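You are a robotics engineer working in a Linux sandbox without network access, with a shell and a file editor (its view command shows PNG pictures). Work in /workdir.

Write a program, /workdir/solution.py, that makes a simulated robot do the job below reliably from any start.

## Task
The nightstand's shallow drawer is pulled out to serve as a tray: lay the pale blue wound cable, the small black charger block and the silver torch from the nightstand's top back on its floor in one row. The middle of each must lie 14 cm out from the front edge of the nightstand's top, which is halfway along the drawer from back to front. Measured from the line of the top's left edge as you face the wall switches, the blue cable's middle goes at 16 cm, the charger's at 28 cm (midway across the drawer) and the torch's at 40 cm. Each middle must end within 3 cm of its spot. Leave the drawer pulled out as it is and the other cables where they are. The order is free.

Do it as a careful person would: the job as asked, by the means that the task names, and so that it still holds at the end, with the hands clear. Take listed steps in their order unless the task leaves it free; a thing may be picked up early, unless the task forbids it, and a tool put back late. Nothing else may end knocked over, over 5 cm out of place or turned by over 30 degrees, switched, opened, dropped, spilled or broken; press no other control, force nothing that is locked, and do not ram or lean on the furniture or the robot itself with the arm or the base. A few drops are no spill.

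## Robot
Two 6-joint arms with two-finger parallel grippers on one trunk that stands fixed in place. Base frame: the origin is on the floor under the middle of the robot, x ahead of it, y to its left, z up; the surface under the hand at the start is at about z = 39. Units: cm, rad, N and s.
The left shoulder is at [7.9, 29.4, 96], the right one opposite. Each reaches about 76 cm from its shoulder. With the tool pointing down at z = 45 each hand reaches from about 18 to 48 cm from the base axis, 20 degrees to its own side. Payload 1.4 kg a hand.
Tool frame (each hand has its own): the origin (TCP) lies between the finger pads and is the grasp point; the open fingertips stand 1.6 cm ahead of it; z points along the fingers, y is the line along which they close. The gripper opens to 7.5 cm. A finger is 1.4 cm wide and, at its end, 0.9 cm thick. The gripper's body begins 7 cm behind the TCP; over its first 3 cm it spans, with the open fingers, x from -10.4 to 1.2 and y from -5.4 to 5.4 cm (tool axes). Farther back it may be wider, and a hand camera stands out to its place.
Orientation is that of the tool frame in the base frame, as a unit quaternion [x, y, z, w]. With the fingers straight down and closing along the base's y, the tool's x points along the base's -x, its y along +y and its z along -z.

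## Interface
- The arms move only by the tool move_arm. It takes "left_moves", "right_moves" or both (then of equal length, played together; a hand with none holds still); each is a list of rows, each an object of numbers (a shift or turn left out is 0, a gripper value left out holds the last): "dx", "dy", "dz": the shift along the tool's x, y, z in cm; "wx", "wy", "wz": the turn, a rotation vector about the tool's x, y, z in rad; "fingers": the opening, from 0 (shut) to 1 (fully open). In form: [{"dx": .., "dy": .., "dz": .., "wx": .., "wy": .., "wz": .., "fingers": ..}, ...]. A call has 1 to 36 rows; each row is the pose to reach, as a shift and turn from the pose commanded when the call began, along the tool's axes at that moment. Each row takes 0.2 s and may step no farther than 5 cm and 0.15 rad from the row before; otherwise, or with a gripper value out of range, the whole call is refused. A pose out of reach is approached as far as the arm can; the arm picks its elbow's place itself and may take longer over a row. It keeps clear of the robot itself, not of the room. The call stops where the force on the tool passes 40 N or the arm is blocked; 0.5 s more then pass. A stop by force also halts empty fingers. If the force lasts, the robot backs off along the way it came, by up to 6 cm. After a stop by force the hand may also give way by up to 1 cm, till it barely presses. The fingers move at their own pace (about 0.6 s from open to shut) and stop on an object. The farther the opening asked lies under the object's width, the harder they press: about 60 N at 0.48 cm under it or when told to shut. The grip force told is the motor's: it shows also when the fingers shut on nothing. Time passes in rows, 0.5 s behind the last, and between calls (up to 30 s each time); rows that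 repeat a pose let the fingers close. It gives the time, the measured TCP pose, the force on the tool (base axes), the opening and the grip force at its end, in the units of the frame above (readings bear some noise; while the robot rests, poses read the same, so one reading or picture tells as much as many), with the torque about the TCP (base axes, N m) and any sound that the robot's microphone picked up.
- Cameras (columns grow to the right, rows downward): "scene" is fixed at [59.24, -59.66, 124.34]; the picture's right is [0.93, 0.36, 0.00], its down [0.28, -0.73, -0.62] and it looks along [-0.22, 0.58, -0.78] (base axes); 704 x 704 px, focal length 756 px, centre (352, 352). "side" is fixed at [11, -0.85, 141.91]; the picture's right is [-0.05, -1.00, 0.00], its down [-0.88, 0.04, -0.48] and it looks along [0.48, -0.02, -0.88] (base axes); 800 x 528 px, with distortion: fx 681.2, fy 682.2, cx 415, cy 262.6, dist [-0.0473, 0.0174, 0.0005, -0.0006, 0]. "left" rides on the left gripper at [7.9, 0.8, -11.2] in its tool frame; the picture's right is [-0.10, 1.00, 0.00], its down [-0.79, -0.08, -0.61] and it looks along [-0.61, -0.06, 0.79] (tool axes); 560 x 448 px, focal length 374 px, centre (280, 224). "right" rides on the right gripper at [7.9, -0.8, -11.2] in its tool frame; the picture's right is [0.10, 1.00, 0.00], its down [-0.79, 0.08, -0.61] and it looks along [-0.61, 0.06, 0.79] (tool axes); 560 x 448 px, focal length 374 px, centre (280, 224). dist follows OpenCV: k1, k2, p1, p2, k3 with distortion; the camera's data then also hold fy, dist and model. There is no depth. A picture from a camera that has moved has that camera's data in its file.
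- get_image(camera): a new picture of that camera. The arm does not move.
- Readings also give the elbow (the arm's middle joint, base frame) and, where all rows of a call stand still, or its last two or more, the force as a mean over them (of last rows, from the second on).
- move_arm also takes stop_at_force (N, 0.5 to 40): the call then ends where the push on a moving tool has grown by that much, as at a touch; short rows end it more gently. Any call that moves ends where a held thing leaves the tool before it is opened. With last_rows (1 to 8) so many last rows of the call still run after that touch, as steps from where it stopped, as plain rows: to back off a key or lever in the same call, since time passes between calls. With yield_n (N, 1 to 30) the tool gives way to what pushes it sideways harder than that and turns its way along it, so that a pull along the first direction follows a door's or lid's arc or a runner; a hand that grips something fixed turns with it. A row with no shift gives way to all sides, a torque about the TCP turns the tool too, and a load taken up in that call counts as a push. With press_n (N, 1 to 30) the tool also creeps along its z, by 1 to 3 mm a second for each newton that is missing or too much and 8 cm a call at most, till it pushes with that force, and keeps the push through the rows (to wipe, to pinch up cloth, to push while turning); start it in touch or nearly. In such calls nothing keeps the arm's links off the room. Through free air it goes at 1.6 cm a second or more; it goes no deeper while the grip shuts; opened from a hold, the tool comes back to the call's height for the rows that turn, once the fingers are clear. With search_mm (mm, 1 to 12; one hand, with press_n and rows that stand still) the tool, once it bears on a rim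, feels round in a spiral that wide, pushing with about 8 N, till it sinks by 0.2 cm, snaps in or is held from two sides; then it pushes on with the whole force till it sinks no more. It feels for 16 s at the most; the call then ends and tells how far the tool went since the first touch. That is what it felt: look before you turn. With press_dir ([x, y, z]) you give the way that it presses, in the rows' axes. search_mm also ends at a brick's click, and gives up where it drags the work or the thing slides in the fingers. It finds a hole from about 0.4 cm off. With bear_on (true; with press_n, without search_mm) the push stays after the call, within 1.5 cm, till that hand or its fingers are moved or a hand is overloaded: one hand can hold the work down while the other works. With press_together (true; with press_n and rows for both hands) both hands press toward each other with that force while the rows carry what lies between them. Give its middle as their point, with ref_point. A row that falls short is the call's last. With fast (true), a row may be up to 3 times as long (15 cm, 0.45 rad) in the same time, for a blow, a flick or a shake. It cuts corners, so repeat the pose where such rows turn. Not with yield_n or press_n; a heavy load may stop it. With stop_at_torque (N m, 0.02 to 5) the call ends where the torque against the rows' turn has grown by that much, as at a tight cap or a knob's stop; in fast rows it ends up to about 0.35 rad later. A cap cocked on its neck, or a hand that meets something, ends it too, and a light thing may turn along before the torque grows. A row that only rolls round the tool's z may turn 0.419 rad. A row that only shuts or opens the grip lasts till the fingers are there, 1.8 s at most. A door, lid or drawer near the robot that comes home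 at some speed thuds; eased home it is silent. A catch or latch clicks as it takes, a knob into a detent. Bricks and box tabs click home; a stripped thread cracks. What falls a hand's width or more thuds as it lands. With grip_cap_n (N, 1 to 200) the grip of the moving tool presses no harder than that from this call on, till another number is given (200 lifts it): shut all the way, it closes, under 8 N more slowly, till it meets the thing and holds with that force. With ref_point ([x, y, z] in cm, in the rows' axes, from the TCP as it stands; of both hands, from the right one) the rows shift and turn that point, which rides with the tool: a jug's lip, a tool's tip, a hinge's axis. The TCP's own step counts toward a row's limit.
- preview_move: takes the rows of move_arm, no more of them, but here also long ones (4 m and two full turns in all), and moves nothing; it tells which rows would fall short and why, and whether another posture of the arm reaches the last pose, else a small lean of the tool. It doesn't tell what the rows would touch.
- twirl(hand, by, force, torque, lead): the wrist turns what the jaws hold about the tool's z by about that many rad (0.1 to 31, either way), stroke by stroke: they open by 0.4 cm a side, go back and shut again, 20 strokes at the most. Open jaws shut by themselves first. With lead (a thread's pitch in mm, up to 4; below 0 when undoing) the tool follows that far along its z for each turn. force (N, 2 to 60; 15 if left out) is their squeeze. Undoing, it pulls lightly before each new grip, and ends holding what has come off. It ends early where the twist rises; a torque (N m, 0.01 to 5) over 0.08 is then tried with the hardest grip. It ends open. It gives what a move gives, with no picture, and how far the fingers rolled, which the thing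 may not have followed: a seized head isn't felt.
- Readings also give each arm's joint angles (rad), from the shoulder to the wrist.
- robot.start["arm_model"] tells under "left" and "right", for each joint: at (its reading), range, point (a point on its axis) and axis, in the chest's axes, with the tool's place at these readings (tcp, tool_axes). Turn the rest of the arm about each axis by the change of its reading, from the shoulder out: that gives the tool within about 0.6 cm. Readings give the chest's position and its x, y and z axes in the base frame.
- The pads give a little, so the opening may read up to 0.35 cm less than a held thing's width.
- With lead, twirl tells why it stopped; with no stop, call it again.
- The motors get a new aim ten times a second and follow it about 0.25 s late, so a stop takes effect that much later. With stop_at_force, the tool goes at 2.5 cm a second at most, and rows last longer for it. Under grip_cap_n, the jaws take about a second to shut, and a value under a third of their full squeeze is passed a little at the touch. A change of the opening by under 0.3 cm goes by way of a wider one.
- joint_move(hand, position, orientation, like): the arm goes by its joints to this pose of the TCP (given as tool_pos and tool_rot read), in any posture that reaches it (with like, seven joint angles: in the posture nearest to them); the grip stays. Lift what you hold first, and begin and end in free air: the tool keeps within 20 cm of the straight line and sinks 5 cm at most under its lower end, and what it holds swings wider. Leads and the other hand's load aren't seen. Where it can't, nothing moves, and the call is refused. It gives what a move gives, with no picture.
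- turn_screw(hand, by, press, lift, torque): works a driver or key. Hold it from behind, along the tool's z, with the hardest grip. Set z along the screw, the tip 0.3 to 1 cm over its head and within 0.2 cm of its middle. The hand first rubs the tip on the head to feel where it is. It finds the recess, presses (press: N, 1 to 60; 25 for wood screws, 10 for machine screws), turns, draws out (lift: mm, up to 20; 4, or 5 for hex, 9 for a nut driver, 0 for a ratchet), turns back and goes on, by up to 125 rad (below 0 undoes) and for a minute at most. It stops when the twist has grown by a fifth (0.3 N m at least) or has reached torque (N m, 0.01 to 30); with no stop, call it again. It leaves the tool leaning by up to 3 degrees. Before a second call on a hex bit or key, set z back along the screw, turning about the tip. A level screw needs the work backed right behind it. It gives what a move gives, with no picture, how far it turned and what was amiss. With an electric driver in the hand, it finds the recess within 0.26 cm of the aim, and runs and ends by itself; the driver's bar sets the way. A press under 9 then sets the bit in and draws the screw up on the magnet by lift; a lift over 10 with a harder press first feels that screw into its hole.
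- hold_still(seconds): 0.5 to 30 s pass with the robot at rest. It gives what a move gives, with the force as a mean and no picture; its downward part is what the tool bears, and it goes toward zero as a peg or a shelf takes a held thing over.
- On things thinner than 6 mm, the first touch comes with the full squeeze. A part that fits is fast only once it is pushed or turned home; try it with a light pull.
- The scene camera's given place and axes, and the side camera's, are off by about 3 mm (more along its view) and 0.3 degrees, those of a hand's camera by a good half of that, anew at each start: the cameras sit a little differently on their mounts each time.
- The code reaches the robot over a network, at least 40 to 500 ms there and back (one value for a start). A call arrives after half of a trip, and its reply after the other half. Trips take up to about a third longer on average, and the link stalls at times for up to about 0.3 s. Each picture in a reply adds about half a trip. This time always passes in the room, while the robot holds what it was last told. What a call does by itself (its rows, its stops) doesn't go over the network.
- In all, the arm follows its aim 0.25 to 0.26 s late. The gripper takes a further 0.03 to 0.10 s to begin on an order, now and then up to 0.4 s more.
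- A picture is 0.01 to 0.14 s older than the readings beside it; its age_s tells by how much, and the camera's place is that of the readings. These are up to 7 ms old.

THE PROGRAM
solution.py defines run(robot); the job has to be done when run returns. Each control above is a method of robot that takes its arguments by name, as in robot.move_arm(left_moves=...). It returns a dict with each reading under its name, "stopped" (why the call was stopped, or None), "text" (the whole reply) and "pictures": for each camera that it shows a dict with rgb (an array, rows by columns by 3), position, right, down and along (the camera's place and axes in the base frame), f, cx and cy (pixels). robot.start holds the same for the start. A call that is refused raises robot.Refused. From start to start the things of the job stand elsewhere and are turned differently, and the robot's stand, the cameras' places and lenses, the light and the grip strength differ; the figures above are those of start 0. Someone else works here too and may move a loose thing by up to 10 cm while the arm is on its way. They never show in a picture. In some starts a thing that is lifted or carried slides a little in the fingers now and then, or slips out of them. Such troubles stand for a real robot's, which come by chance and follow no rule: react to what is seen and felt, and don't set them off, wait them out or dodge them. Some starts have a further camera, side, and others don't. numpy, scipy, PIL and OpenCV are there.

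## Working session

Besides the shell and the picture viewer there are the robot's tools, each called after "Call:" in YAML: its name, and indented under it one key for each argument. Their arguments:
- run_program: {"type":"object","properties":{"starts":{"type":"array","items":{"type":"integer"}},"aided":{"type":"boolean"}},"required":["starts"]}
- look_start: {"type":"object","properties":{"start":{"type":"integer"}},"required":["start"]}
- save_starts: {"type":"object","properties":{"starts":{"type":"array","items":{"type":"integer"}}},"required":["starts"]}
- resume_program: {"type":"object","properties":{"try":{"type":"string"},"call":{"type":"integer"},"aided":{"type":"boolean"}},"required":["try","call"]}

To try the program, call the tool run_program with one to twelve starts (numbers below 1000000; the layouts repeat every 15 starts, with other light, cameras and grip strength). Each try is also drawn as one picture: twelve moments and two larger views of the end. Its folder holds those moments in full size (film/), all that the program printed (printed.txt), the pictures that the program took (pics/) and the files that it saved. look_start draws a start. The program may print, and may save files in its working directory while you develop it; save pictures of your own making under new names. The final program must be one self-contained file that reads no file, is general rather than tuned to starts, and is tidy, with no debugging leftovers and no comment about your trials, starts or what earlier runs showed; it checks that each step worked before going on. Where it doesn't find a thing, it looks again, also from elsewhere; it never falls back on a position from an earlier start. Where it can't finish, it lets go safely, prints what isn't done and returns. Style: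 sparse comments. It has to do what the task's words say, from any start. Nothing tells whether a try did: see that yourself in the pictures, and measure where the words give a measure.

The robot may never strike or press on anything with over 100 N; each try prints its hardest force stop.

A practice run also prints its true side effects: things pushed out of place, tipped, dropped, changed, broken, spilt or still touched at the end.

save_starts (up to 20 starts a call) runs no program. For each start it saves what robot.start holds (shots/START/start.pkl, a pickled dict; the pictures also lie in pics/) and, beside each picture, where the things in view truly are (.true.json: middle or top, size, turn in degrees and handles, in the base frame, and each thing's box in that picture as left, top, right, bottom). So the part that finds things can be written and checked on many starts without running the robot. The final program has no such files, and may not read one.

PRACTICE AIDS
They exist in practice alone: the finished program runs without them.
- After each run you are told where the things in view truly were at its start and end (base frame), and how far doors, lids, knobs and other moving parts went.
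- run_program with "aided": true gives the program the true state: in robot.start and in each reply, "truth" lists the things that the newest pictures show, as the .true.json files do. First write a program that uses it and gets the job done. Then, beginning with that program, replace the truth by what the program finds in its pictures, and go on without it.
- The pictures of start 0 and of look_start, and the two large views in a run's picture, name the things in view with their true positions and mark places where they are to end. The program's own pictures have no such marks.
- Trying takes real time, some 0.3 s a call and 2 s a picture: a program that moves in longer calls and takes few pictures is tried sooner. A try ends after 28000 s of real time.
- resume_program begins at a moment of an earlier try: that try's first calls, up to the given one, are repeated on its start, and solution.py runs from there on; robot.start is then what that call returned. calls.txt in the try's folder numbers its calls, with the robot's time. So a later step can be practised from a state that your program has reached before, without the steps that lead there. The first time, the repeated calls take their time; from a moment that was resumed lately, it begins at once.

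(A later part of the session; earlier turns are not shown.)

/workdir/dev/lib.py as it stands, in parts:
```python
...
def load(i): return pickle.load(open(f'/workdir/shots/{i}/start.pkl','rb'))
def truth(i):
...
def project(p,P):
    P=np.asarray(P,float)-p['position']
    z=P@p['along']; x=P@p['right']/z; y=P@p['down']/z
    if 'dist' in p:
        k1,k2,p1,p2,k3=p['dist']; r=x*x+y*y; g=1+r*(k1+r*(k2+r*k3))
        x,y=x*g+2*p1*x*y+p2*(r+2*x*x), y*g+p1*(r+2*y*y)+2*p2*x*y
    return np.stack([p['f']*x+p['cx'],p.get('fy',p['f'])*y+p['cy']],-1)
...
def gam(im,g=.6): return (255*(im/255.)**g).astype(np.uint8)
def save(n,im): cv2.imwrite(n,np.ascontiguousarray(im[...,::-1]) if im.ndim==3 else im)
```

View /tmp/a.png

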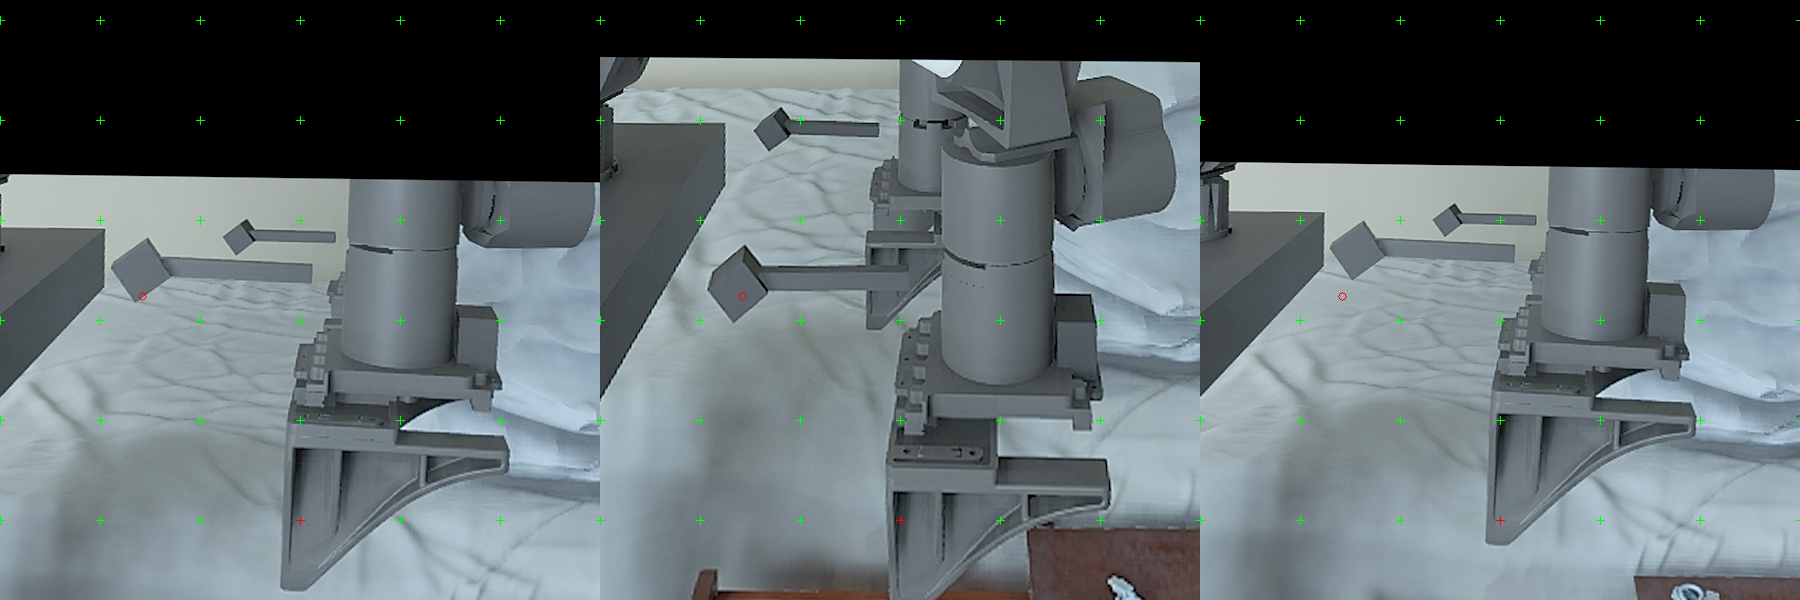

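View /tmp/b.png

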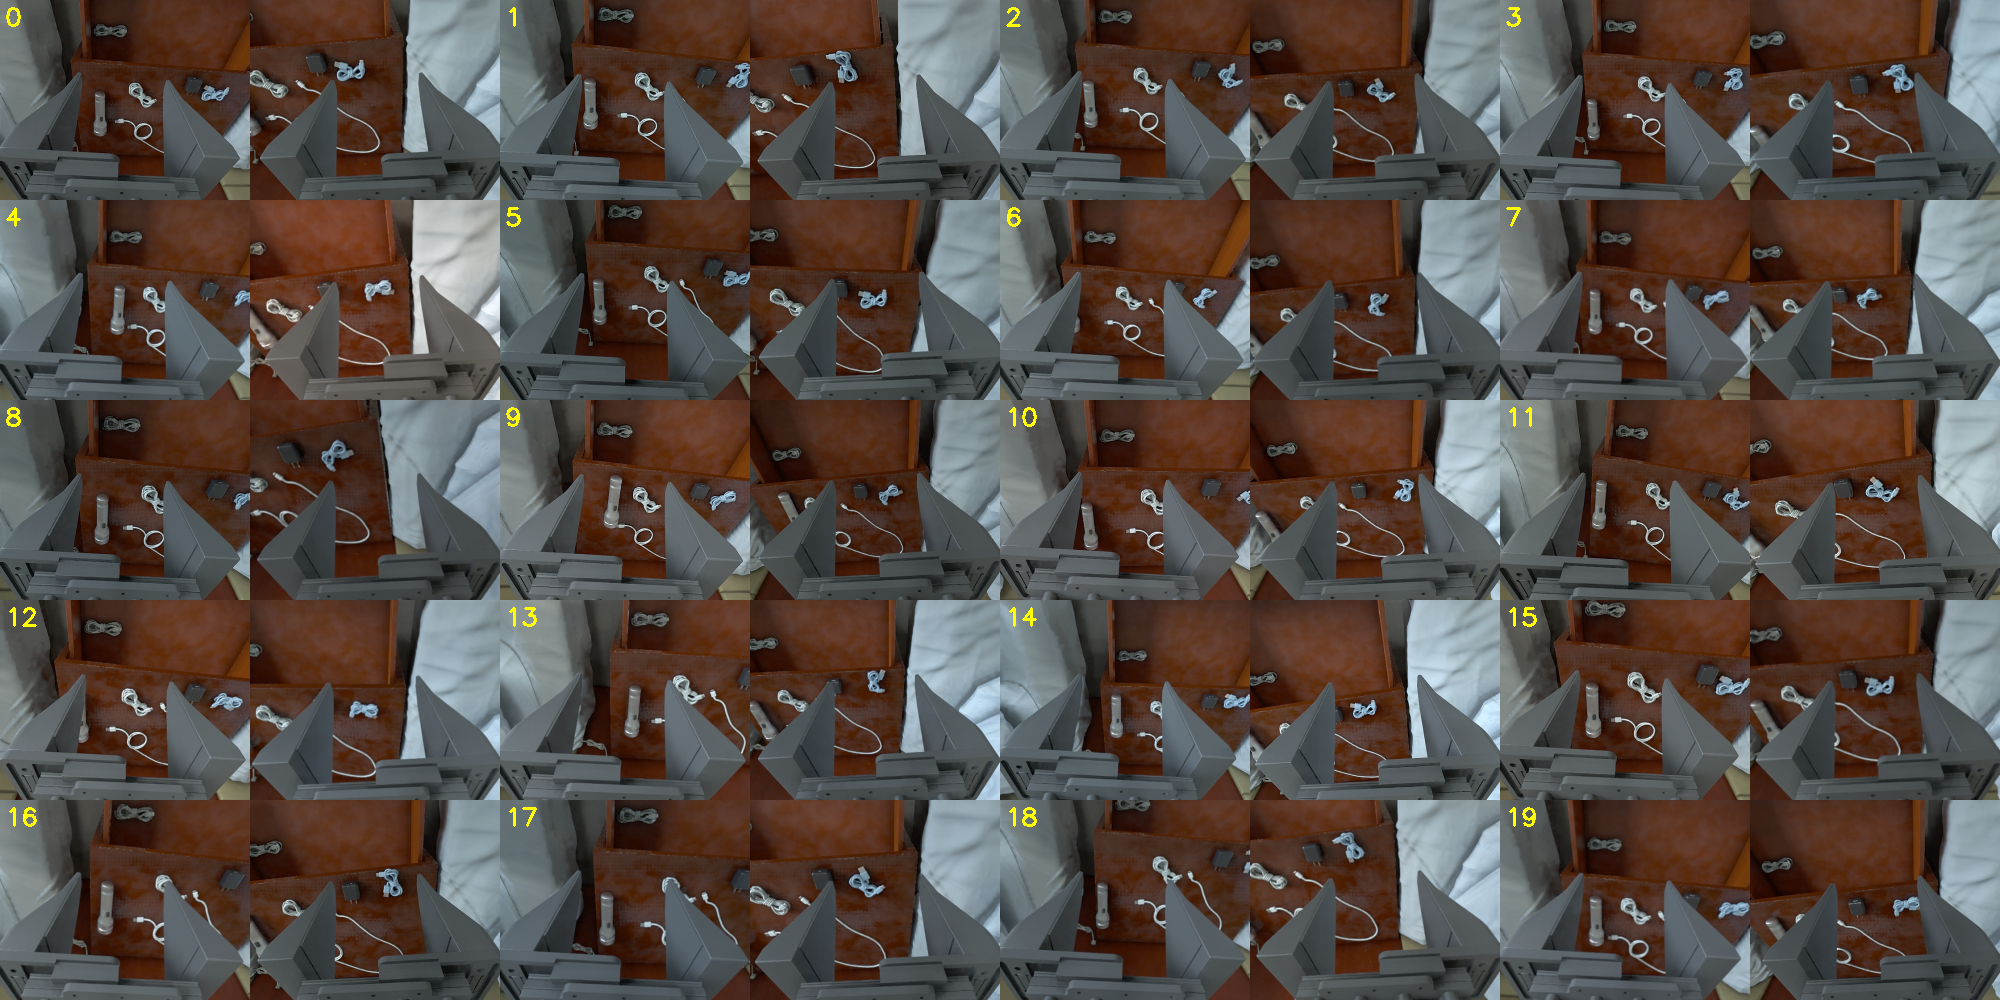

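```bash
cd /workdir/dev; cat > herr.py <<'E'
from lib import *
from scipy.spatial.transform import Rotation as Rot
from scipy.optimize import least_squares
np.set_printoptions(precision=2,suppress=True)
for i in range(20):
    s=load(i)
    for h in ('left','right','scene','side'):
        p=s['pictures'][h]; H,W=p['rgb'].shape[:2]
        P=[];U=[]
        for t in json.load(open(f'/workdir/shots/{i}/pics/000_{h}.true.json'))['things']:
            if 'box' in t and 'size' in t and 'centre' in t:
                b=t['box']
                if b[0]>0 and b[1]>0 and b[2]<W-1 and b[3]<H-1: P.append(t['centre']);U.append([(b[0]+b[2])/2,(b[1]+b[3])/2])
        P=np.array(P);U=np.array(U)
        if len(P)<3: continue
        piv=np.array(s[h+'_tool_pos']) if h in('left','right') else p['position']
        def res(x):
            R=Rot.from_rotvec(np.radians(x[:3])).as_matrix()
            q=dict(p,position=piv+R@(p['position']-piv),right=R@p['right'],down=R@p['down'],along=R@p['along'])
            return (project(q,P)-U).ravel()
        r=least_squares(res,np.zeros(3),loss='soft_l1')
        print(i,h,len(P),r.x,np.abs(r.fun).max().round(1), 'raw',(-res(np.zeros(3))).reshape(-1,2).mean(0))
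E
python3 herr.py
```

```text
0 left 3 [-0.17  1.    0.69] 3.4 raw [0.46 2.54]
0 right 5 [ 0.86 -1.19 -0.51] 2.4 raw [-1.96 -7.27]
0 scene 6 [-0.12  0.04 -0.06] 7.1 raw [ 0.01 -1.65]
0 side 6 [-0.01  0.17  0.11] 2.5 raw [ 0.26 -2.01]
1 left 4 [ 0.55  3.18 -1.27] 3.2 raw [ 3.12 18.09]
1 right 5 [ 1.35 -1.51  1.14] 3.6 raw [-7.68 -7.93]
1 scene 7 [-0.01  0.17  0.01] 19.3 raw [ 1.44 -1.17]
1 side 7 [-0.22 -0.06 -0.81] 2.7 raw [1.2  1.91]
2 left 4 [0.69 0.88 2.76] 10.6 raw [-13.16   0.82]
2 right 6 [-1.44 -0.27 -2.53] 2.8 raw [14.12 -2.01]
2 scene 7 [0.03 0.16 0.29] 10.7 raw [ 3.7 -0.9]
2 side 7 [-0.12 -0.12 -0.59] 3.3 raw [ 1.4  -0.34]
3 left 4 [ 1.5  -1.13  1.11] 16.8 raw [-12.13  -3.21]
3 right 5 [-1.33  0.65 -1.26] 2.9 raw [9.95 3.67]
3 scene 6 [0.23 0.3  0.02] 16.1 raw [2.14 2.18]
3 side 6 [ 0.04  0.14 -0.66] 2.2 raw [-0.96  0.51]
4 left 4 [-1.83  0.03 -2.93] 6.2 raw [16.97  0.95]
4 right 4 [-2.58  2.69 -1.36] 5.1 raw [13.62 15.05]
4 scene 6 [-0.2  -0.32  0.11] 17.3 raw [-1.3  -4.22]
4 side 6 [ 0.08  0.15 -0.23] 2.2 raw [-1.48 -0.87]
5 left 4 [-1.23  4.31  7.87] 3.0 raw [-22.17   5.74]
5 right 6 [-0.5  -3.54 -1.87] 4.7 raw [  8.88 -18.49]
5 scene 7 [-0.04 -0.01 -0.29] 13.7 raw [-2.65 -1.88]
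5 side 7 [-0.17  0.06 -0.57] 3.8 raw [0.3  1.15]
6 left 3 [-0.31  2.41  1.45] 16.0 raw [-7.78  9.07]
6 right 5 [ 4.64  2.3  -6.35] 15.9 raw [2.33 3.42]
6 scene 5 [-0.09 -0.05  0.1 ] 4.6 raw [ 0.57 -0.2 ]
6 side 5 [ 0.33  0.07 -1.  ] 2.5 raw [-2.69 -2.22]
7 left 4 [-1.67 -1.42  3.22] 11.9 raw [ -6.17 -14.1 ]
7 right 6 [-2.73 -0.27  0.33] 2.9 raw [11.19  2.08]
7 scene 6 [-0.41 -0.28  0.3 ] 14.8 raw [-0.34 -5.48]
7 side 6 [-0.26  0.11 -0.79] 4.4 raw [-0.05  2.1 ]
8 left 4 [-0.38 -2.67 -2.36] 4.9 raw [ 6.91 -5.95]
8 right 5 [ 0.06 -1.64  0.18] 11.4 raw [-1.76 -7.96]
8 scene 7 [ 0.07  0.26 -0.44] 7.4 raw [-0.66  2.76]
8 side 7 [-0.29  0.01 -0.31] 3.6 raw [1.1  2.82]
9 left 6 [-0.67  0.64  3.21] 18.0 raw [-9.35 -0.63]
9 right 6 [ 2.53 -1.42  2.88] 3.3 raw [-19.22  -7.18]
9 scene 8 [-0.11  0.34  0.65] 12.1 raw [4.66 0.05]
9 side 7 [ 0.25  0.37 -0.42] 14.6 raw [ 1.97 -4.84]
10 left 6 [-2.89 -2.76  1.05] 15.5 raw [  6.46 -18.12]
10 right 5 [ 1.48  1.16 -4.19] 9.7 raw [4.81 2.43]
10 scene 7 [ 0.07  0.15 -0.39] 10.0 raw [-2.49  0.79]
10 side 7 [-0.17 -0.14 -0.37] 3.1 raw [1.7 0. ]
11 left 3 [ 2.71  0.57 -1.54] 5.7 raw [-5.18  7.58]
11 right 4 [-4.6   3.33  2.25] 5.4 raw [14.63 22.99]
11 scene 6 [-0.14 -0.41 -0.71] 3.6 raw [-3.25  2.98]
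11 side 6 [ 0.07  0.18 -0.6 ] 2.9 raw [-1.94  1.35]
12 left 3 [-0.81  0.33  4.07] 17.3 raw [-17.75 -10.99]
12 right 7 [ 1.24 -1.65  0.94] 5.5 raw [-6.7  -8.03]
12 scene 7 [-0.18 -0.24  0.06] 14.5 raw [-2.49 -3.88]
12 side 5 [ 0.14 -0.06 -0.04] 1.7 raw [0.93 0.8 ]
13 left 3 [ 0.04 -1.78  1.85] 1.1 raw [ -6.73 -10.56]
13 right 5 [-3.05  1.31 -2.32] 3.0 raw [18.68  7.18]
13 scene 5 [-0.03 -0.17 -0.2 ] 2.7 raw [-2.75 -0.13]
13 side 8 [-0.    0.11 -0.26] 12.2 raw [1.44 0.11]
14 left 3 [0.3  4.2  0.13] 15.9 raw [-2.39 19.83]
14 right 3 [-0.59  0.63 -3.7 ] 15.1 raw [11.48  0.07]
14 scene 5 [ 0.2   1.02 -0.96] 7.9 raw [-0.97  6.51]
14 side 5 [ 0.17  0.29 -1.  ] 2.1 raw [1.16 0.87]
15 left 4 [-0.65  1.8   2.91] 5.5 raw [-6.41  3.1 ]
15 right 5 [ 1.43 -1.31 -0.43] 4.0 raw [-4.1  -7.74]
15 scene 7 [-0.29  0.46  0.02] 3.3 raw [-3.98  3.2 ]
15 side 7 [-0.11 -0.   -0.13] 14.4 raw [2.57 0.88]
16 left 3 [2.09 3.84 2.85] 8.4 raw [-17.11  16.68]
16 right 6 [ 0.97 -2.11  1.27] 4.5 raw [-6.78 -9.69]
16 scene 7 [ 0.21  0.28 -0.39] 19.3 raw [-2.19  1.08]
16 side 8 [-0.04 -0.    0.02] 11.1 raw [ 1.41 -0.56]
17 left 4 [ 0.82 -0.01  1.21] 4.9 raw [-7.43 -0.89]
17 right 5 [-1.38 -0.67 -2.43] 3.7 raw [12.47 -3.75]
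17 scene 8 [-0.33 -0.49 -0.95] 18.5 raw [-2.45  1.43]
17 side 8 [-0.27  0.3  -0.12] 3.3 raw [2.9  1.22]
18 left 4 [ 1.62 -1.55 -1.77] 2.4 raw [-4.65 -0.44]
18 right 5 [-1.29 -0.12 -0.71] 3.7 raw [ 8.04 -0.59]
18 scene 7 [-0.44  0.14  0.34] 16.3 raw [ 5.23 -5.72]
18 side 7 [ 0.07 -0.11 -0.54] 1.6 raw [0.14 0.61]
19 left 6 [-3.5   0.74  0.19] 21.6 raw [10.99 -2.1 ]
19 right 6 [-3.61  2.09 -1.96] 5.2 raw [19.75 11.32]
19 scene 7 [-0.18  0.5  -0.15] 11.8 raw [ 4.59 -0.06]
19 side 7 [-0.27  0.03 -0.41] 1.5 raw [ 2.47 -0.63]
```

```bash
cd /workdir; cat > solution.py <<'E'
import time, pickle
import numpy as np
from scipy.spatial.transform import Rotation as Rot
np.set_printoptions(precision=2, suppress=True)
DOWN = Rot.from_quat([0,1,0,0])
def ori(yaw, tilt):
    return Rot.from_euler('z', yaw, degrees=True) * Rot.from_euler('y', -tilt, degrees=True) * DOWN
def run(robot):
    st = {'r': robot.start}
    print(robot.start.keys())
    print([m for m in dir(robot) if not m.startswith('_')])
    def pose(h):
        return np.array(st['r'][h+'_tool_pos']), Rot.from_quat(st['r'][h+'_tool_rot'])
    cmd = {h: pose(h) for h in ('left','right')}
    def rows(h, p, R, step=3., f=None):
        p0, R0 = cmd[h]
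        d = R0.inv().apply(np.array(p) - p0); w = (R0.inv()*R).as_rotvec()
        n = int(max(np.linalg.norm(d)/step, np.linalg.norm(w)/.12)) + 1
        out = []
        for i in range(1, n+1):
            r = dict(zip(('dx','dy','dz','wx','wy','wz'), map(float, np.r_[d, w]*i/n)))
            if f is not None: r['fingers'] = f
            out.append(r)
        return out
    def go(h, p, R, f=None, **k):
        t = time.time()
        r = robot.move_arm(**{h+'_moves': rows(h, p, R, f=f)}, **k)
        st['r'] = r; cmd[h] = (np.array(p, float), R)
        q, Q = pose(h)
        print(h, 'to', np.array(p), 'err', q-p, np.degrees((Q*R.inv()).as_rotvec()), r['stopped'], list(r['pictures']), 'F', r[h+'_ft_force'], 'q', r[h+'_joint angles'], 't', r['time'], round(time.time()-t,1))
        return r
    r = go('left', [45, 12, 66], ori(0, 0)); print(r['text']); print(r.keys()); print(r.get('truth'))
    r = robot.get_image(camera='left'); print(r['text']); print(r.keys())
    r = robot.hold_still(seconds=1); print(r['text'])
    for tilt in (0, 10, 20, 30, 40, 45):
        print('TILT', tilt, robot.preview_move(right_moves=rows('right', [67.4,-25.2,54], ori(0,tilt), step=100)[-1:])['text'])
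    go('left', [50, 9.7, 62], ori(0, 15))
    go('left', [53.5, 9.7, 58], ori(0, 20))
    go('left', [53.5, 9.7, 58], ori(45, 15))
    go('left', [50, 9.7, 62], ori(-80, 0))
    go('left', [50, 2, 60], ori(0, 25))
    go('left', [40, 25, 75], ori(0, 0))
    go('right', [50, -24.7, 68], ori(0, 10))
    go('right', [58, -24.7, 62], ori(0, 30))
    go('right', [61.7, -24.7, 58], ori(0, 35))
    go('right', [61.7, -24.7, 58.3], ori(0, 35))
    go('right', [61.7, -24.4, 58.3], ori(0, 35))
    go('right', [61.4, -24.4, 58.3], ori(0, 35))
    go('right', [66, -24.4, 60], ori(0, 42))
    go('right', [40, -17, 62], ori(30, 0))
    go('right', [33, -12, 46], ori(30, 0))
    go('right', [33, -12, 42], ori(30, 0), f=0.)
    for z in (41.5, 41, 40.5, 40, 39.5, 39):
        go('right', [33, -12, z], ori(30, 0))
    go('right', [33, -12, 60], ori(30, 0), f=1.)
    r = robot.joint_move(hand='right', position=[35,-30,75], orientation=[0,1,0,0]); print(r['text'])
E
```

```text
(no output)
```

Call:
run_program:
  starts: [0]
  aided: true

```text
start 0: the program ran to its end; ended at 43 s after 33 calls; force stops 0; side effects: none; picture: runs/002_start0/film.png
truly, at the start (base frame, cm): charger middle [51.7, 2.0, 53.1], turned -90.0 degrees; nightstand drawer top [33.0, -5.0, 39.0], turned -90.0 degrees; torch middle [64.0, -24.7, 54.2], turned 0.0 degrees; wound cable middle [53.5, 9.7, 52.9], turned -86.0 degrees; wound cable middle [55.4, -12.1, 53.4], turned -139.0 degrees; small plug middle [56.8, -4.6, 52.3], turned 123.0 degrees; wound cable middle [41.8, -22.9, 40.1], turned -90.0 degrees; nightstand drawer middle [35.0, -5.0, 41.9], slid to 30.0 (shut 0.0, open 30.0)
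truly, at the end (base frame, cm): charger middle [51.7, 2.0, 53.1], turned -90.0 degrees; nightstand drawer top [33.0, -5.0, 39.0], turned -90.0 degrees; torch middle [64.0, -24.7, 54.2], turned 0.0 degrees; wound cable middle [53.5, 9.7, 52.9], turned -86.0 degrees; wound cable middle [55.4, -12.1, 53.4], turned -139.0 degrees; wound cable middle [41.8, -22.9, 40.1], turned -90.0 degrees; telephone line middle [61.9, -52.9, 54.4]; small plug middle [56.8, -4.6, 52.3], turned 123.0 degrees; nightstand drawer middle [35.0, -5.0, 41.9], slid to 30.0 (shut 0.0, open 30.0); wide plug middle [68.3, -18.2, 52.4], turned -171.0 degrees
truly, parts that move: nightstand drawer slides from 0 (shut) to 300 (open) mm: 300 at the start, 300 to 300 on the way, 300 at the end; do not disturb switch turns from -4 (shut) to 4 (open) degrees: -4.5 at the start, -4.5 to -4.5 on the way, -4.5 at the end; please clean switch turns from -4 (shut) to 4 (open) degrees: -4.5 at the start, -4.5 to -4.5 on the way, -4.5 at the end; hall light switch turns from -4 (shut) to 4 (open) degrees: 4.5 at the start, 4.5 to 4.5 on the way, 4.5 at the end; room light switch turns from -4 (shut) to 4 (open) degrees: 4.5 at the start, 4.5 to 4.5 on the way, 4.5 at the end; night light switch turns from -4 (shut) to 4 (open) degrees: -4.5 at the start, -4.5 to -4.5 on the way, -4.5 at the end; window bed lamp switch turns from -4 (shut) to 4 (open) degrees: -4.5 at the start, -4.5 to -4.5 on the way, -4.5 at the end; wall bed lamp switch turns from -4 (shut) to 4 (open) degrees: -4.5 at the start, -4.5 to -4.5 on the way, -4.5 at the end
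 [0.113, 1.461, 0.0, 1.159, -0.089, 1.632, 0.091] t 27.0 0.8
right to [ 66.  -24.4  60. ] err [0.07 0.22 0.57] [ 0.17 -0.09  0.19] None [] F [-12.1, -0.4, 7.0] q [0.11, 1.506, 0.0, 1.009, -0.106, 1.639, 0.082] t 28.1 0.9
right to [ 40 -17  62] err [-0.34 -0.32 -0.57] [-0.23  0.41 -0.34] None [] F [3.1, 1.0, -4.4] q [0.377, 1.171, 0.0, 1.611, 0.368, 1.571, -0.14] t 30.8 2.4
right to [ 33 -12  46] err [ 0.25 -0.05  0.33] [ 0.14 -0.08  0.13] None [] F [-1.9, -2.0, 4.6] q [0.576, 1.644, 0.0, 1.388, 0.108, 1.569, 0.051] t 32.8 2.4
right to [ 33 -12  42] err [0.41 0.16 0.3 ] [ 0.51 -0.57  0.13] None [] F [-3.3, -2.0, 5.8] q [0.578, 1.806, 0.0, 1.197, 0.124, 1.569, 0.051] t 33.9 1.0
right to [ 33.  -12.   41.5] err [0.44 0.14 0.27] [ 0.4  -0.6   0.13] None [] F [-2.3, -1.2, 3.5] q [0.578, 1.829, 0.0, 1.169, 0.131, 1.569, 0.051] t 34.8 0.7
right to [ 33 -12  41] err [0.41 0.16 0.3 ] [ 0.54 -0.69  0.13] None [] F [-2.4, -2.1, 3.5] q [0.578, 1.85, 0.0, 1.143, 0.134, 1.569, 0.051] t 35.7 0.8
right to [ 33.  -12.   40.5] err [0.37 0.1  0.31] [ 0.51 -0.57  0.13] None [] F [-3.4, -2.9, 7.3] q [0.576, 1.873, 0.0, 1.112, 0.145, 1.569, 0.051] t 36.6 1.1
right to [ 33 -12  40] err [0.46 0.22 0.54] [ 0.37 -0.49  0.13] None [] F [-1.4, -0.9, 4.8] q [0.578, 1.888, 0.0, 1.086, 0.159, 1.569, 0.052] t 37.5 1.7
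right to [ 33.  -12.   39.5] err [0.49 0.23 1.02] [-0.09  0.33  0.13] None [] F [-2.9, -1.2, 8.7] q [0.578, 1.901, 0.0, 1.052, 0.194, 1.569, 0.052] t 38.4 1.1
right to [ 33 -12  39] err [0.5  0.24 1.5 ] [-0.63  1.02  0.13] None [] F [-2.2, -2.7, 13.5] q [0.578, 1.915, 0.0, 1.016, 0.234, 1.569, 0.052] t 39.2 1.0
right to [ 33 -12  60] err [-0.17 -0.14 -0.35] [-0.09  0.33  0.16] None [] F [3.2, 1.2, -4.4] q [0.579, 1.159, 0.0, 1.791, 0.199, 1.569, 0.052] t 41.5 2.7
time: 42.8
left_tool_pos: [39.94, 25.05, 74.69]
left_tool_rot: [-0.003, 1.0, 0.003, 0.0]
left_ft_force: [1.5, -0.3, -0.7]
left_wrist_torque: [0.02, -0.03, 0.04]
left_finger_gap: 7.51
left_finger_force: 0.0
left_joint angles: [0.131, 0.742, 0.0, 1.796, 0.604, 1.578, 0.136]
left_elbow: [25.32, 27.24, 115.62]
right_tool_pos: [35.18, -30.15, 74.73]
right_tool_rot: [0.002, 1.0, -0.003, 0.003]
right_ft_force: [3.0, -1.3, -1.7]
right_wrist_torque: [0.02, -0.07, 0.01]
right_finger_gap: 7.47
right_finger_force: 0.0
right_joint angles: [-0.002, 0.597, 0.0, 2.066, 0.471, 1.576, 0.002]
right_elbow: [22.8, -29.96, 117.82]
chest position: [-0.01, 0.01, 96.0]
chest axes: [[1.0, -0.0001, 0.0], [0.0001, 1.0, 0.0], [0.0, 0.0, 1.0]]
```

```bash
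cd /workdir; ls -R runs/002_start0 | head -60; cat runs/002_start0/printed.txt | cut -c1-420; cat runs/002_start0/calls.txt | cut -c1-200 | head -12
```

```text
runs/002_start0:
calls.txt
film
film.png
pics
printed.txt
solution.py

runs/002_start0/film:
00_0s.png
01_6s.png
02_6s.png
03_14s.png
04_20s.png
05_25s.png
06_25s.png
07_31s.png
08_37s.png
09_43s.png
10_43s.png
11_43s.png

runs/002_start0/pics:
000_left.json
000_left.png
000_right.json
000_right.png
000_scene.json
000_scene.png
000_side.json
000_side.png
002_left.json
002_left.png
dict_keys(['stopped', 'text', 'time', 'left_tool_pos', 'left_tool_rot', 'left_ft_force', 'left_wrist_torque', 'left_finger_gap', 'left_finger_force', 'left_joint angles', 'left_elbow', 'right_tool_pos', 'right_tool_rot', 'right_ft_force', 'right_wrist_torque', 'right_finger_gap', 'right_finger_force', 'right_joint angles', 'right_elbow', 'chest position', 'chest axes', 'truth', 'pictures', 'arm_model'])
['Refused', 'start']
left to [45 12 66] err [-0.05  0.27  0.4 ] [ 0.23 -0.11 -0.23] None [] F [-6.2, 3.6, 3.9] q [0.389, 1.203, 0.0, 1.25, 0.689, 1.574, 0.387] t 1.7 1.5
time: 1.7
left_tool_pos: [44.95, 12.27, 66.4]
left_tool_rot: [0.002, 1.0, 0.002, 0.001]
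left_ft_force: [-6.2, 3.6, 3.9]
left_wrist_torque: [0.06, 0.04, -0.02]
left_finger_gap: 7.51
left_finger_force: 0.2
left_joint angles: [0.389, 1.203, 0.0, 1.25, 0.689, 1.574, 0.387]
left_elbow: [30.49, 19.83, 105.4]
right_tool_pos: [34.06, -20.04, 81.92]
right_tool_rot: [0.001, 1.0, 0.003, 0.002]
right_ft_force: [0.2, -0.3, -0.2]
right_wrist_torque: [0.02, -0.01, -0.01]
right_finger_gap: 7.49
right_finger_force: 0.1
right_joint angles: [0.295, 0.426, 0.0, 1.977, 0.735, 1.566, 0.297]
right_elbow: [18.31, -25.84, 119.82]
left joints allow a turn about the tool's z of: [2.443, -1.571]
chest position: [-0.01, 0.02, 96.0]
chest axes: [[1.0, 0.0, 0.0], [0.0, 1.0, 0.0], [0.0, 0.0, 1.0]]
dict_keys(['stopped', 'text', 'time', 'left_tool_pos', 'left_tool_rot', 'left_ft_force', 'left_wrist_torque', 'left_finger_gap', 'left_finger_force', 'left_joint angles', 'left_elbow', 'right_tool_pos', 'right_tool_rot', 'right_ft_force', 'right_wrist_torque', 'right_finger_gap', 'right_finger_force', 'right_joint angles', 'right_elbow', "left joints allow a turn about the tool's z of", 'chest position', 'chest axes'
[{'name': 'charger', 'centre': [51.7, 2.0, 53.1], 'size': [3.6, 2.3, 5.8], 'yaw': -90.0, 'tilt': 90, 'foot_top_z': [52.0, 54.3]}, {'name': 'nightstand drawer', 'top': [33.0, -5.0, 39.0], 'size': [47.1, 28.0], 'yaw': -90.0}, {'name': 'torch', 'centre': [64.0, -24.7, 54.2], 'size': [16.7, 4.4, 4.4], 'yaw': 0.0, 'tilt': 0, 'foot_top_z': [52.0, 56.4], 'handles': [[61.7, -24.8, 53.8]]}, {'name': 'wound cable', 'centre': [
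taken
dict_keys(['stopped', 'text', 'taken', 'truth', 'pictures'])
time: 3.6
left_tool_pos: [44.95, 12.26, 66.4]
left_tool_rot: [0.002, 1.0, 0.002, 0.001]
left_ft_force: [-3.6, 2.9, 2.0]
left_mean force: [-4.63, 2.55, 2.17]
left_wrist_torque: [0.04, 0.03, -0.03]
left_finger_gap: 7.51
left_finger_force: 0.1
left_joint angles: [0.391, 1.203, 0.0, 1.25, 0.691, 1.574, 0.387]
left_elbow: [30.49, 19.83, 105.4]
right_tool_pos: [34.05, -20.04, 81.92]
right_tool_rot: [0.001, 1.0, 0.003, 0.002]
right_ft_force: [-0.3, 0.0, -0.5]
right_mean force: [0.34, -0.06, 0.37]
right_wrist_torque: [0.02, 0.0, 0.0]
right_finger_gap: 7.49
right_finger_force: 0.0
right_joint angles: [0.295, 0.426, 0.0, 1.977, 0.735, 1.566, 0.297]
right_elbow: [18.31, -25.84, 119.82]
chest position: [-0.01, 0.02, 96.0]
chest axes: [[1.0, 0.0, 0.0], [0.0, 1.0, 0.0], [0.0, 0.0, 1.0]]
TILT 0 right hand would fall short: row 1 (row 1: the arm can't take that pose from this posture; short by 17.1 cm and 0.0 rad; no clear posture reaches the last pose from here)
TILT 10 right hand would fall short: row 1 (row 1: the arm is stretched; short by 13.7 cm and 0.052 rad; no clear posture reaches the last pose from here)
TILT 20 right hand would fall short: row 1 (row 1: the arm is stretched; short by 9.4 cm and 0.07 rad; no clear posture reaches the last pose from here)
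TILT 30 right hand would fall short: row 1 (row 1: the arm is stretched; short by 4.6 cm and 0.052 rad; no clear posture reaches the last pose from here)
TILT 40 right hand would fall short: row 1 (row 1: the arm is stretched; short by 0.4 cm and 0.0 rad; no clear posture reaches the last pose from here; it does with the tool turned by [0.0, -0.524, 0.0] rad about the base axes)
TILT 45 every row is in reach
left to [50.   9.7 62. ] err [-0.04  0.16  0.48] [-0.34  0.3  -0.04] None [] F [-7.2, 3.2, 4.6] q [0.428, 1.295, 0.0, 1.222, 0.389, 1.67, 0.417] t 5.8 1.3
left to [53.5  9.7 58. ] err [-0.25 -0.36  0.45] [-0.47 -0.04  0.03] None [] F [-6.3, 2.2, 3.8] q [0.422, 1.473, 0.0, 1.026, 0.321, 1.705, 0.403] t 6.9 1.5
left to [53.5  9.7 58. ] err [ 0.16 -0.38  0.47] [-0.58 -0.5  -0.66] None [] F [-7.0, 2.8, 3.7] q [0.408, 1.634, 0.0, 0.642, 0.754, 1.806, 1.169] t 8.9 1.6
left to [50.   9.7 62. ] err [-0.42  0.51 -0.75] [0.66 0.79 0.55] None [] F [0.5, 2.1, -0.6] q [0.499, 1.55, 0.0, 0.726, 0.881, 1.576, -0.887] t 13.5 4.6
left to [50  2 60] err [-0.26  0.44 -0.64] [ 0.47  0.76 -0.01] None [] F [6.9, -4.1, -5.7] q [0.595, 1.414, 0.0, 1.129, 0.248, 1.808, 0.55] t 16.8 3.2
left to [40 25 75] err [ 0.    0.03 -0.33] [ 0.34 -0.11  0.34] None [] F [5.6, -1.6, -2.7] q [0.131, 0.744, 0.0, 1.794, 0.604, 1.578, 0.136] t 19.5 2.1
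right to [ 50.  -24.7  68. ] err [-0.04  0.29  0.38] [ 0.24  0.02 -0.09] None [] F [-7.0, -0.9, 3.1] q [0.12, 1.061, 0.0, 1.442, 0.466, 1.588, 0.122] t 21.7 3.3
right to [ 58.  -24.7  62. ] err [0.21 0.31 0.63] [ 0.33 -0.16  0.09] None [] F [3.5, 1.0, -0.6] q [0.115, 1.257, 0.0, 1.379, -0.019, 1.621, 0.101] t 23.3 1.4
right to [ 61.7 -24.7  58. ] err [0.01 0.25 0.53] [ 0.18 -0.06  0.18] None [] F [-1.4, -0.5, 3.0] q [0.11, 1.463, 0.0, 1.148, -0.079, 1.63, 0.089] t 24.4 1.0
right to [ 61.7 -24.7  58.3] err [0.06 0.31 0.3 ] [ 0.15 -0.17  0.29] None [] F [1.6, 0.3, -1.9] q [0.11, 1.461, 0.0, 1.148, -0.079, 1.63, 0.087] t 25.2 0.8
right to [ 61.7 -24.4  58.3] err [0.06 0.02 0.3 ] [ 0.04 -0.17  0.25] None [] F [-5.3, -0.8, 2.4] q [0.112, 1.463, 0.0, 1.148, -0.079, 1.632, 0.089] t 26.1 1.9
right to [ 61.4 -24.4  58.3] err [0.1  0.09 0.1 ] [ 0.04 -0.02  0.25] None [] F [2.6, -0.3, -1.1] q [0.113, 1.461, 0.0, 1.159, -0.089, 1.632, 0.091] t 27.0 0.8
right to [ 66.  -24.4  60. ] err [0.07 0.22 0.57] [ 0.17 -0.09  0.19] None [] F [-12.1, -0.4, 7.0] q [0.11, 1.506, 0.0, 1.009, -0.106, 1.639, 0.082] t 28.1 0.9
right to [ 40 -17  62] err [-0.34 -0.32 -0.57] [-0.23  0.41 -0.34] None [] F [3.1, 1.0, -4.4] q [0.377, 1.171, 0.0, 1.611, 0.368, 1.571, -0.14] t 30.8 2.4
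right to [ 33 -12  46] err [ 0.25 -0.05  0.33] [ 0.14 -0.08  0.13] None [] F [-1.9, -2.0, 4.6] q [0.576, 1.644, 0.0, 1.388, 0.108, 1.569, 0.051] t 32.8 2.4
right to [ 33 -12  42] err [0.41 0.16 0.3 ] [ 0.51 -0.57  0.13] None [] F [-3.3, -2.0, 5.8] q [0.578, 1.806, 0.0, 1.197, 0.124, 1.569, 0.051] t 33.9 1.0
right to [ 33.  -12.   41.5] err [0.44 0.14 0.27] [ 0.4  -0.6   0.13] None [] F [-2.3, -1.2, 3.5] q [0.578, 1.829, 0.0, 1.169, 0.131, 1.569, 0.051] t 34.8 0.7
right to [ 33 -12  41] err [0.41 0.16 0.3 ] [ 0.54 -0.69  0.13] None [] F [-2.4, -2.1, 3.5] q [0.578, 1.85, 0.0, 1.143, 0.134, 1.569, 0.051] t 35.7 0.8
right to [ 33.  -12.   40.5] err [0.37 0.1  0.31] [ 0.51 -0.57  0.13] None [] F [-3.4, -2.9, 7.3] q [0.576, 1.873, 0.0, 1.112, 0.145, 1.569, 0.051] t 36.6 1.1
right to [ 33 -12  40] err [0.46 0.22 0.54] [ 0.37 -0.49  0.13] None [] F [-1.4, -0.9, 4.8] q [0.578, 1.888, 0.0, 1.086, 0.159, 1.569, 0.052] t 37.5 1.7
right to [ 33.  -12.   39.5] err [0.49 0.23 1.02] [-0.09  0.33  0.13] None [] F [-2.9, -1.2, 8.7] q [0.578, 1.901, 0.0, 1.052, 0.194, 1.569, 0.052] t 38.4 1.1
right to [ 33 -12  39] err [0.5  0.24 1.5 ] [-0.63  1.02  0.13] None [] F [-2.2, -2.7, 13.5] q [0.578, 1.915, 0.0, 1.016, 0.234, 1.569, 0.052] t 39.2 1.0
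right to [ 33 -12  60] err [-0.17 -0.14 -0.35] [-0.09  0.33  0.16] None [] F [3.2, 1.2, -4.4] q [0.579, 1.159, 0.0, 1.791, 0.199, 1.569, 0.052] t 41.5 2.7
time: 42.8
left_tool_pos: [39.94, 25.05, 74.69]
left_tool_rot: [-0.003, 1.0, 0.003, 0.0]
left_ft_force: [1.5, -0.3, -0.7]
left_wrist_torque: [0.02, -0.03, 0.04]
left_finger_gap: 7.51
left_finger_force: 0.0
left_joint angles: [0.131, 0.742, 0.0, 1.796, 0.604, 1.578, 0.136]
left_elbow: [25.32, 27.24, 115.62]
right_tool_pos: [35.18, -30.15, 74.73]
right_tool_rot: [0.002, 1.0, -0.003, 0.003]
right_ft_force: [3.0, -1.3, -1.7]
right_wrist_torque: [0.02, -0.07, 0.01]
right_finger_gap: 7.47
right_finger_force: 0.0
right_joint angles: [-0.002, 0.597, 0.0, 2.066, 0.471, 1.576, 0.002]
right_elbow: [22.8, -29.96, 117.82]
chest position: [-0.01, 0.01, 96.0]
chest axes: [[1.0, -0.0001, 0.0], [0.0001, 1.0, 0.0], [0.0, 0.0, 1.0]]
1 1.7 s move_arm
2 1.8 s get_image
3 3.6 s hold_still
4 3.7 s preview_move
5 3.9 s preview_move
6 4.0 s preview_move
7 4.2 s preview_move
8 4.4 s preview_move
9 4.5 s preview_move
10 5.8 s move_arm
11 6.9 s move_arm
12 8.9 s move_arm
```

View /workdir/runs/002_start0/film.png

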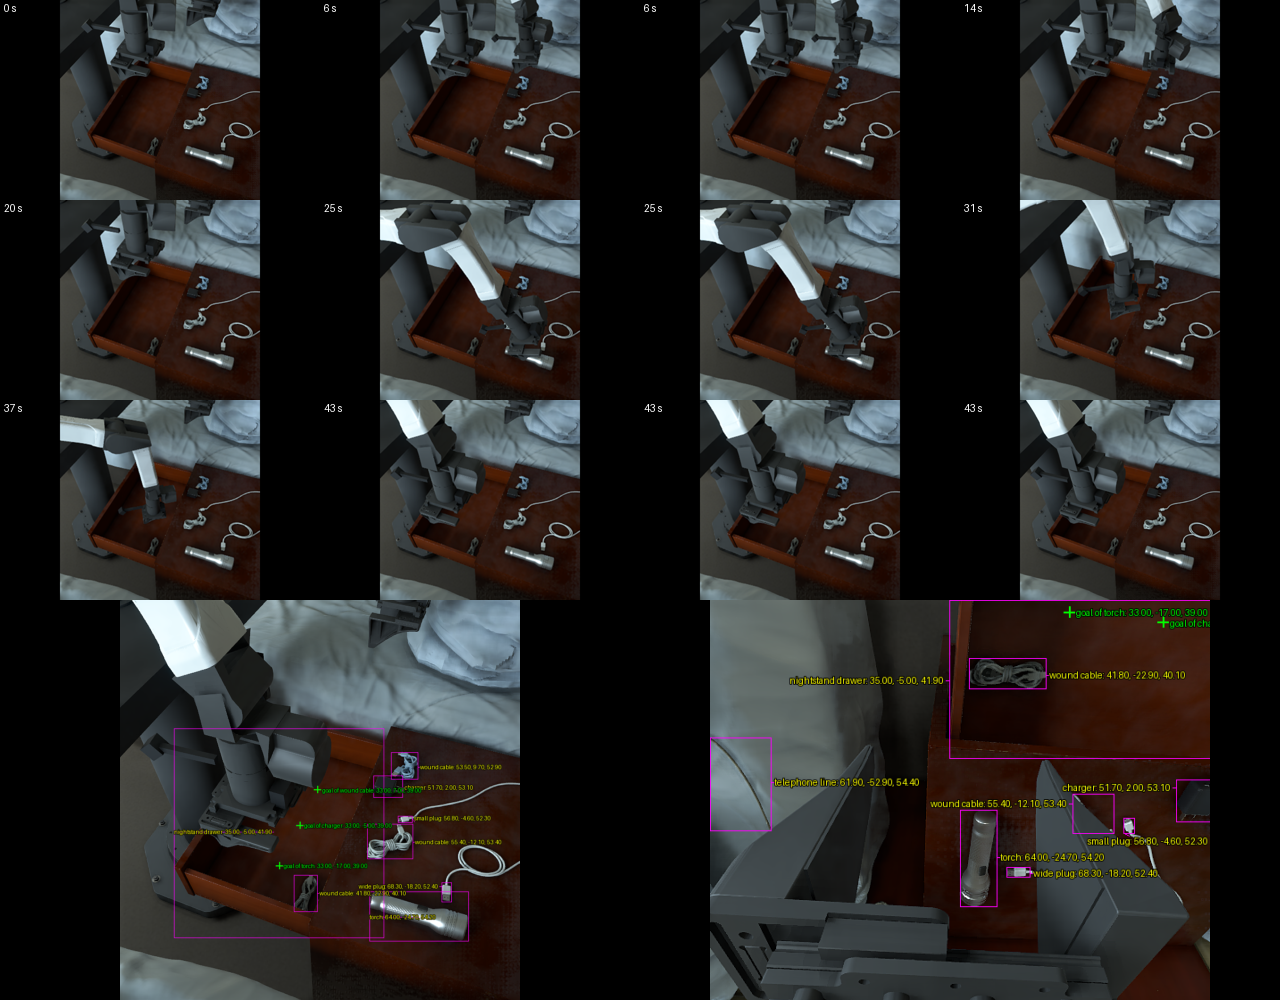

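```bash
cd /workdir/dev; cat > shp.py <<'E'
from lib import *
def objview(p,t,z,w,h,k):
    c=np.array(t['centre']); a=np.radians(t['yaw'])
    u,v=np.meshgrid((np.arange(int(w*k))+.5)/k-w/2, h/2-(np.arange(int(h*k))+.5)/k)
    P=np.stack([c[0]+u*np.cos(a)-v*np.sin(a),c[1]+u*np.sin(a)+v*np.cos(a),np.full_like(u,z)],-1)
    uv=project(p,P).astype(np.float32)-.5
    im=gam(cv2.remap(p['rgb'],uv[...,0],uv[...,1],cv2.INTER_CUBIC)).copy()
    for x in range(-int(w/2),int(w/2)+1):
        for y in range(-int(h/2),int(h/2)+1): cv2.circle(im,(int((x+w/2)*k),int((h/2-y)*k)),1 if (x,y)!=(0,0) else 3,(0,255,0),-1)
    return im
r1=[objview(load(i)['pictures'][c],truth(i)['blue'],53,12,10,32) for i,c in ((0,'left'),(1,'left'),(8,'left'),(6,'side'),(8,'side'))]
r2=[objview(load(i)['pictures'][c],truth(i)['charger'],53.1,12,10,32) for i,c in ((0,'left'),(1,'left'),(8,'left'),(6,'side'),(4,'side'))]
r3=[objview(load(i)['pictures'][c],truth(i)['torch'],54,20,8,32) for i,c in ((8,'scene'),(6,'side'),(8,'side'))]
save('/tmp/a.png',np.vstack([np.hstack(r1),np.hstack(r2),np.hstack(r3)]))
E
python3 shp.py
```

```text
(no output)
```

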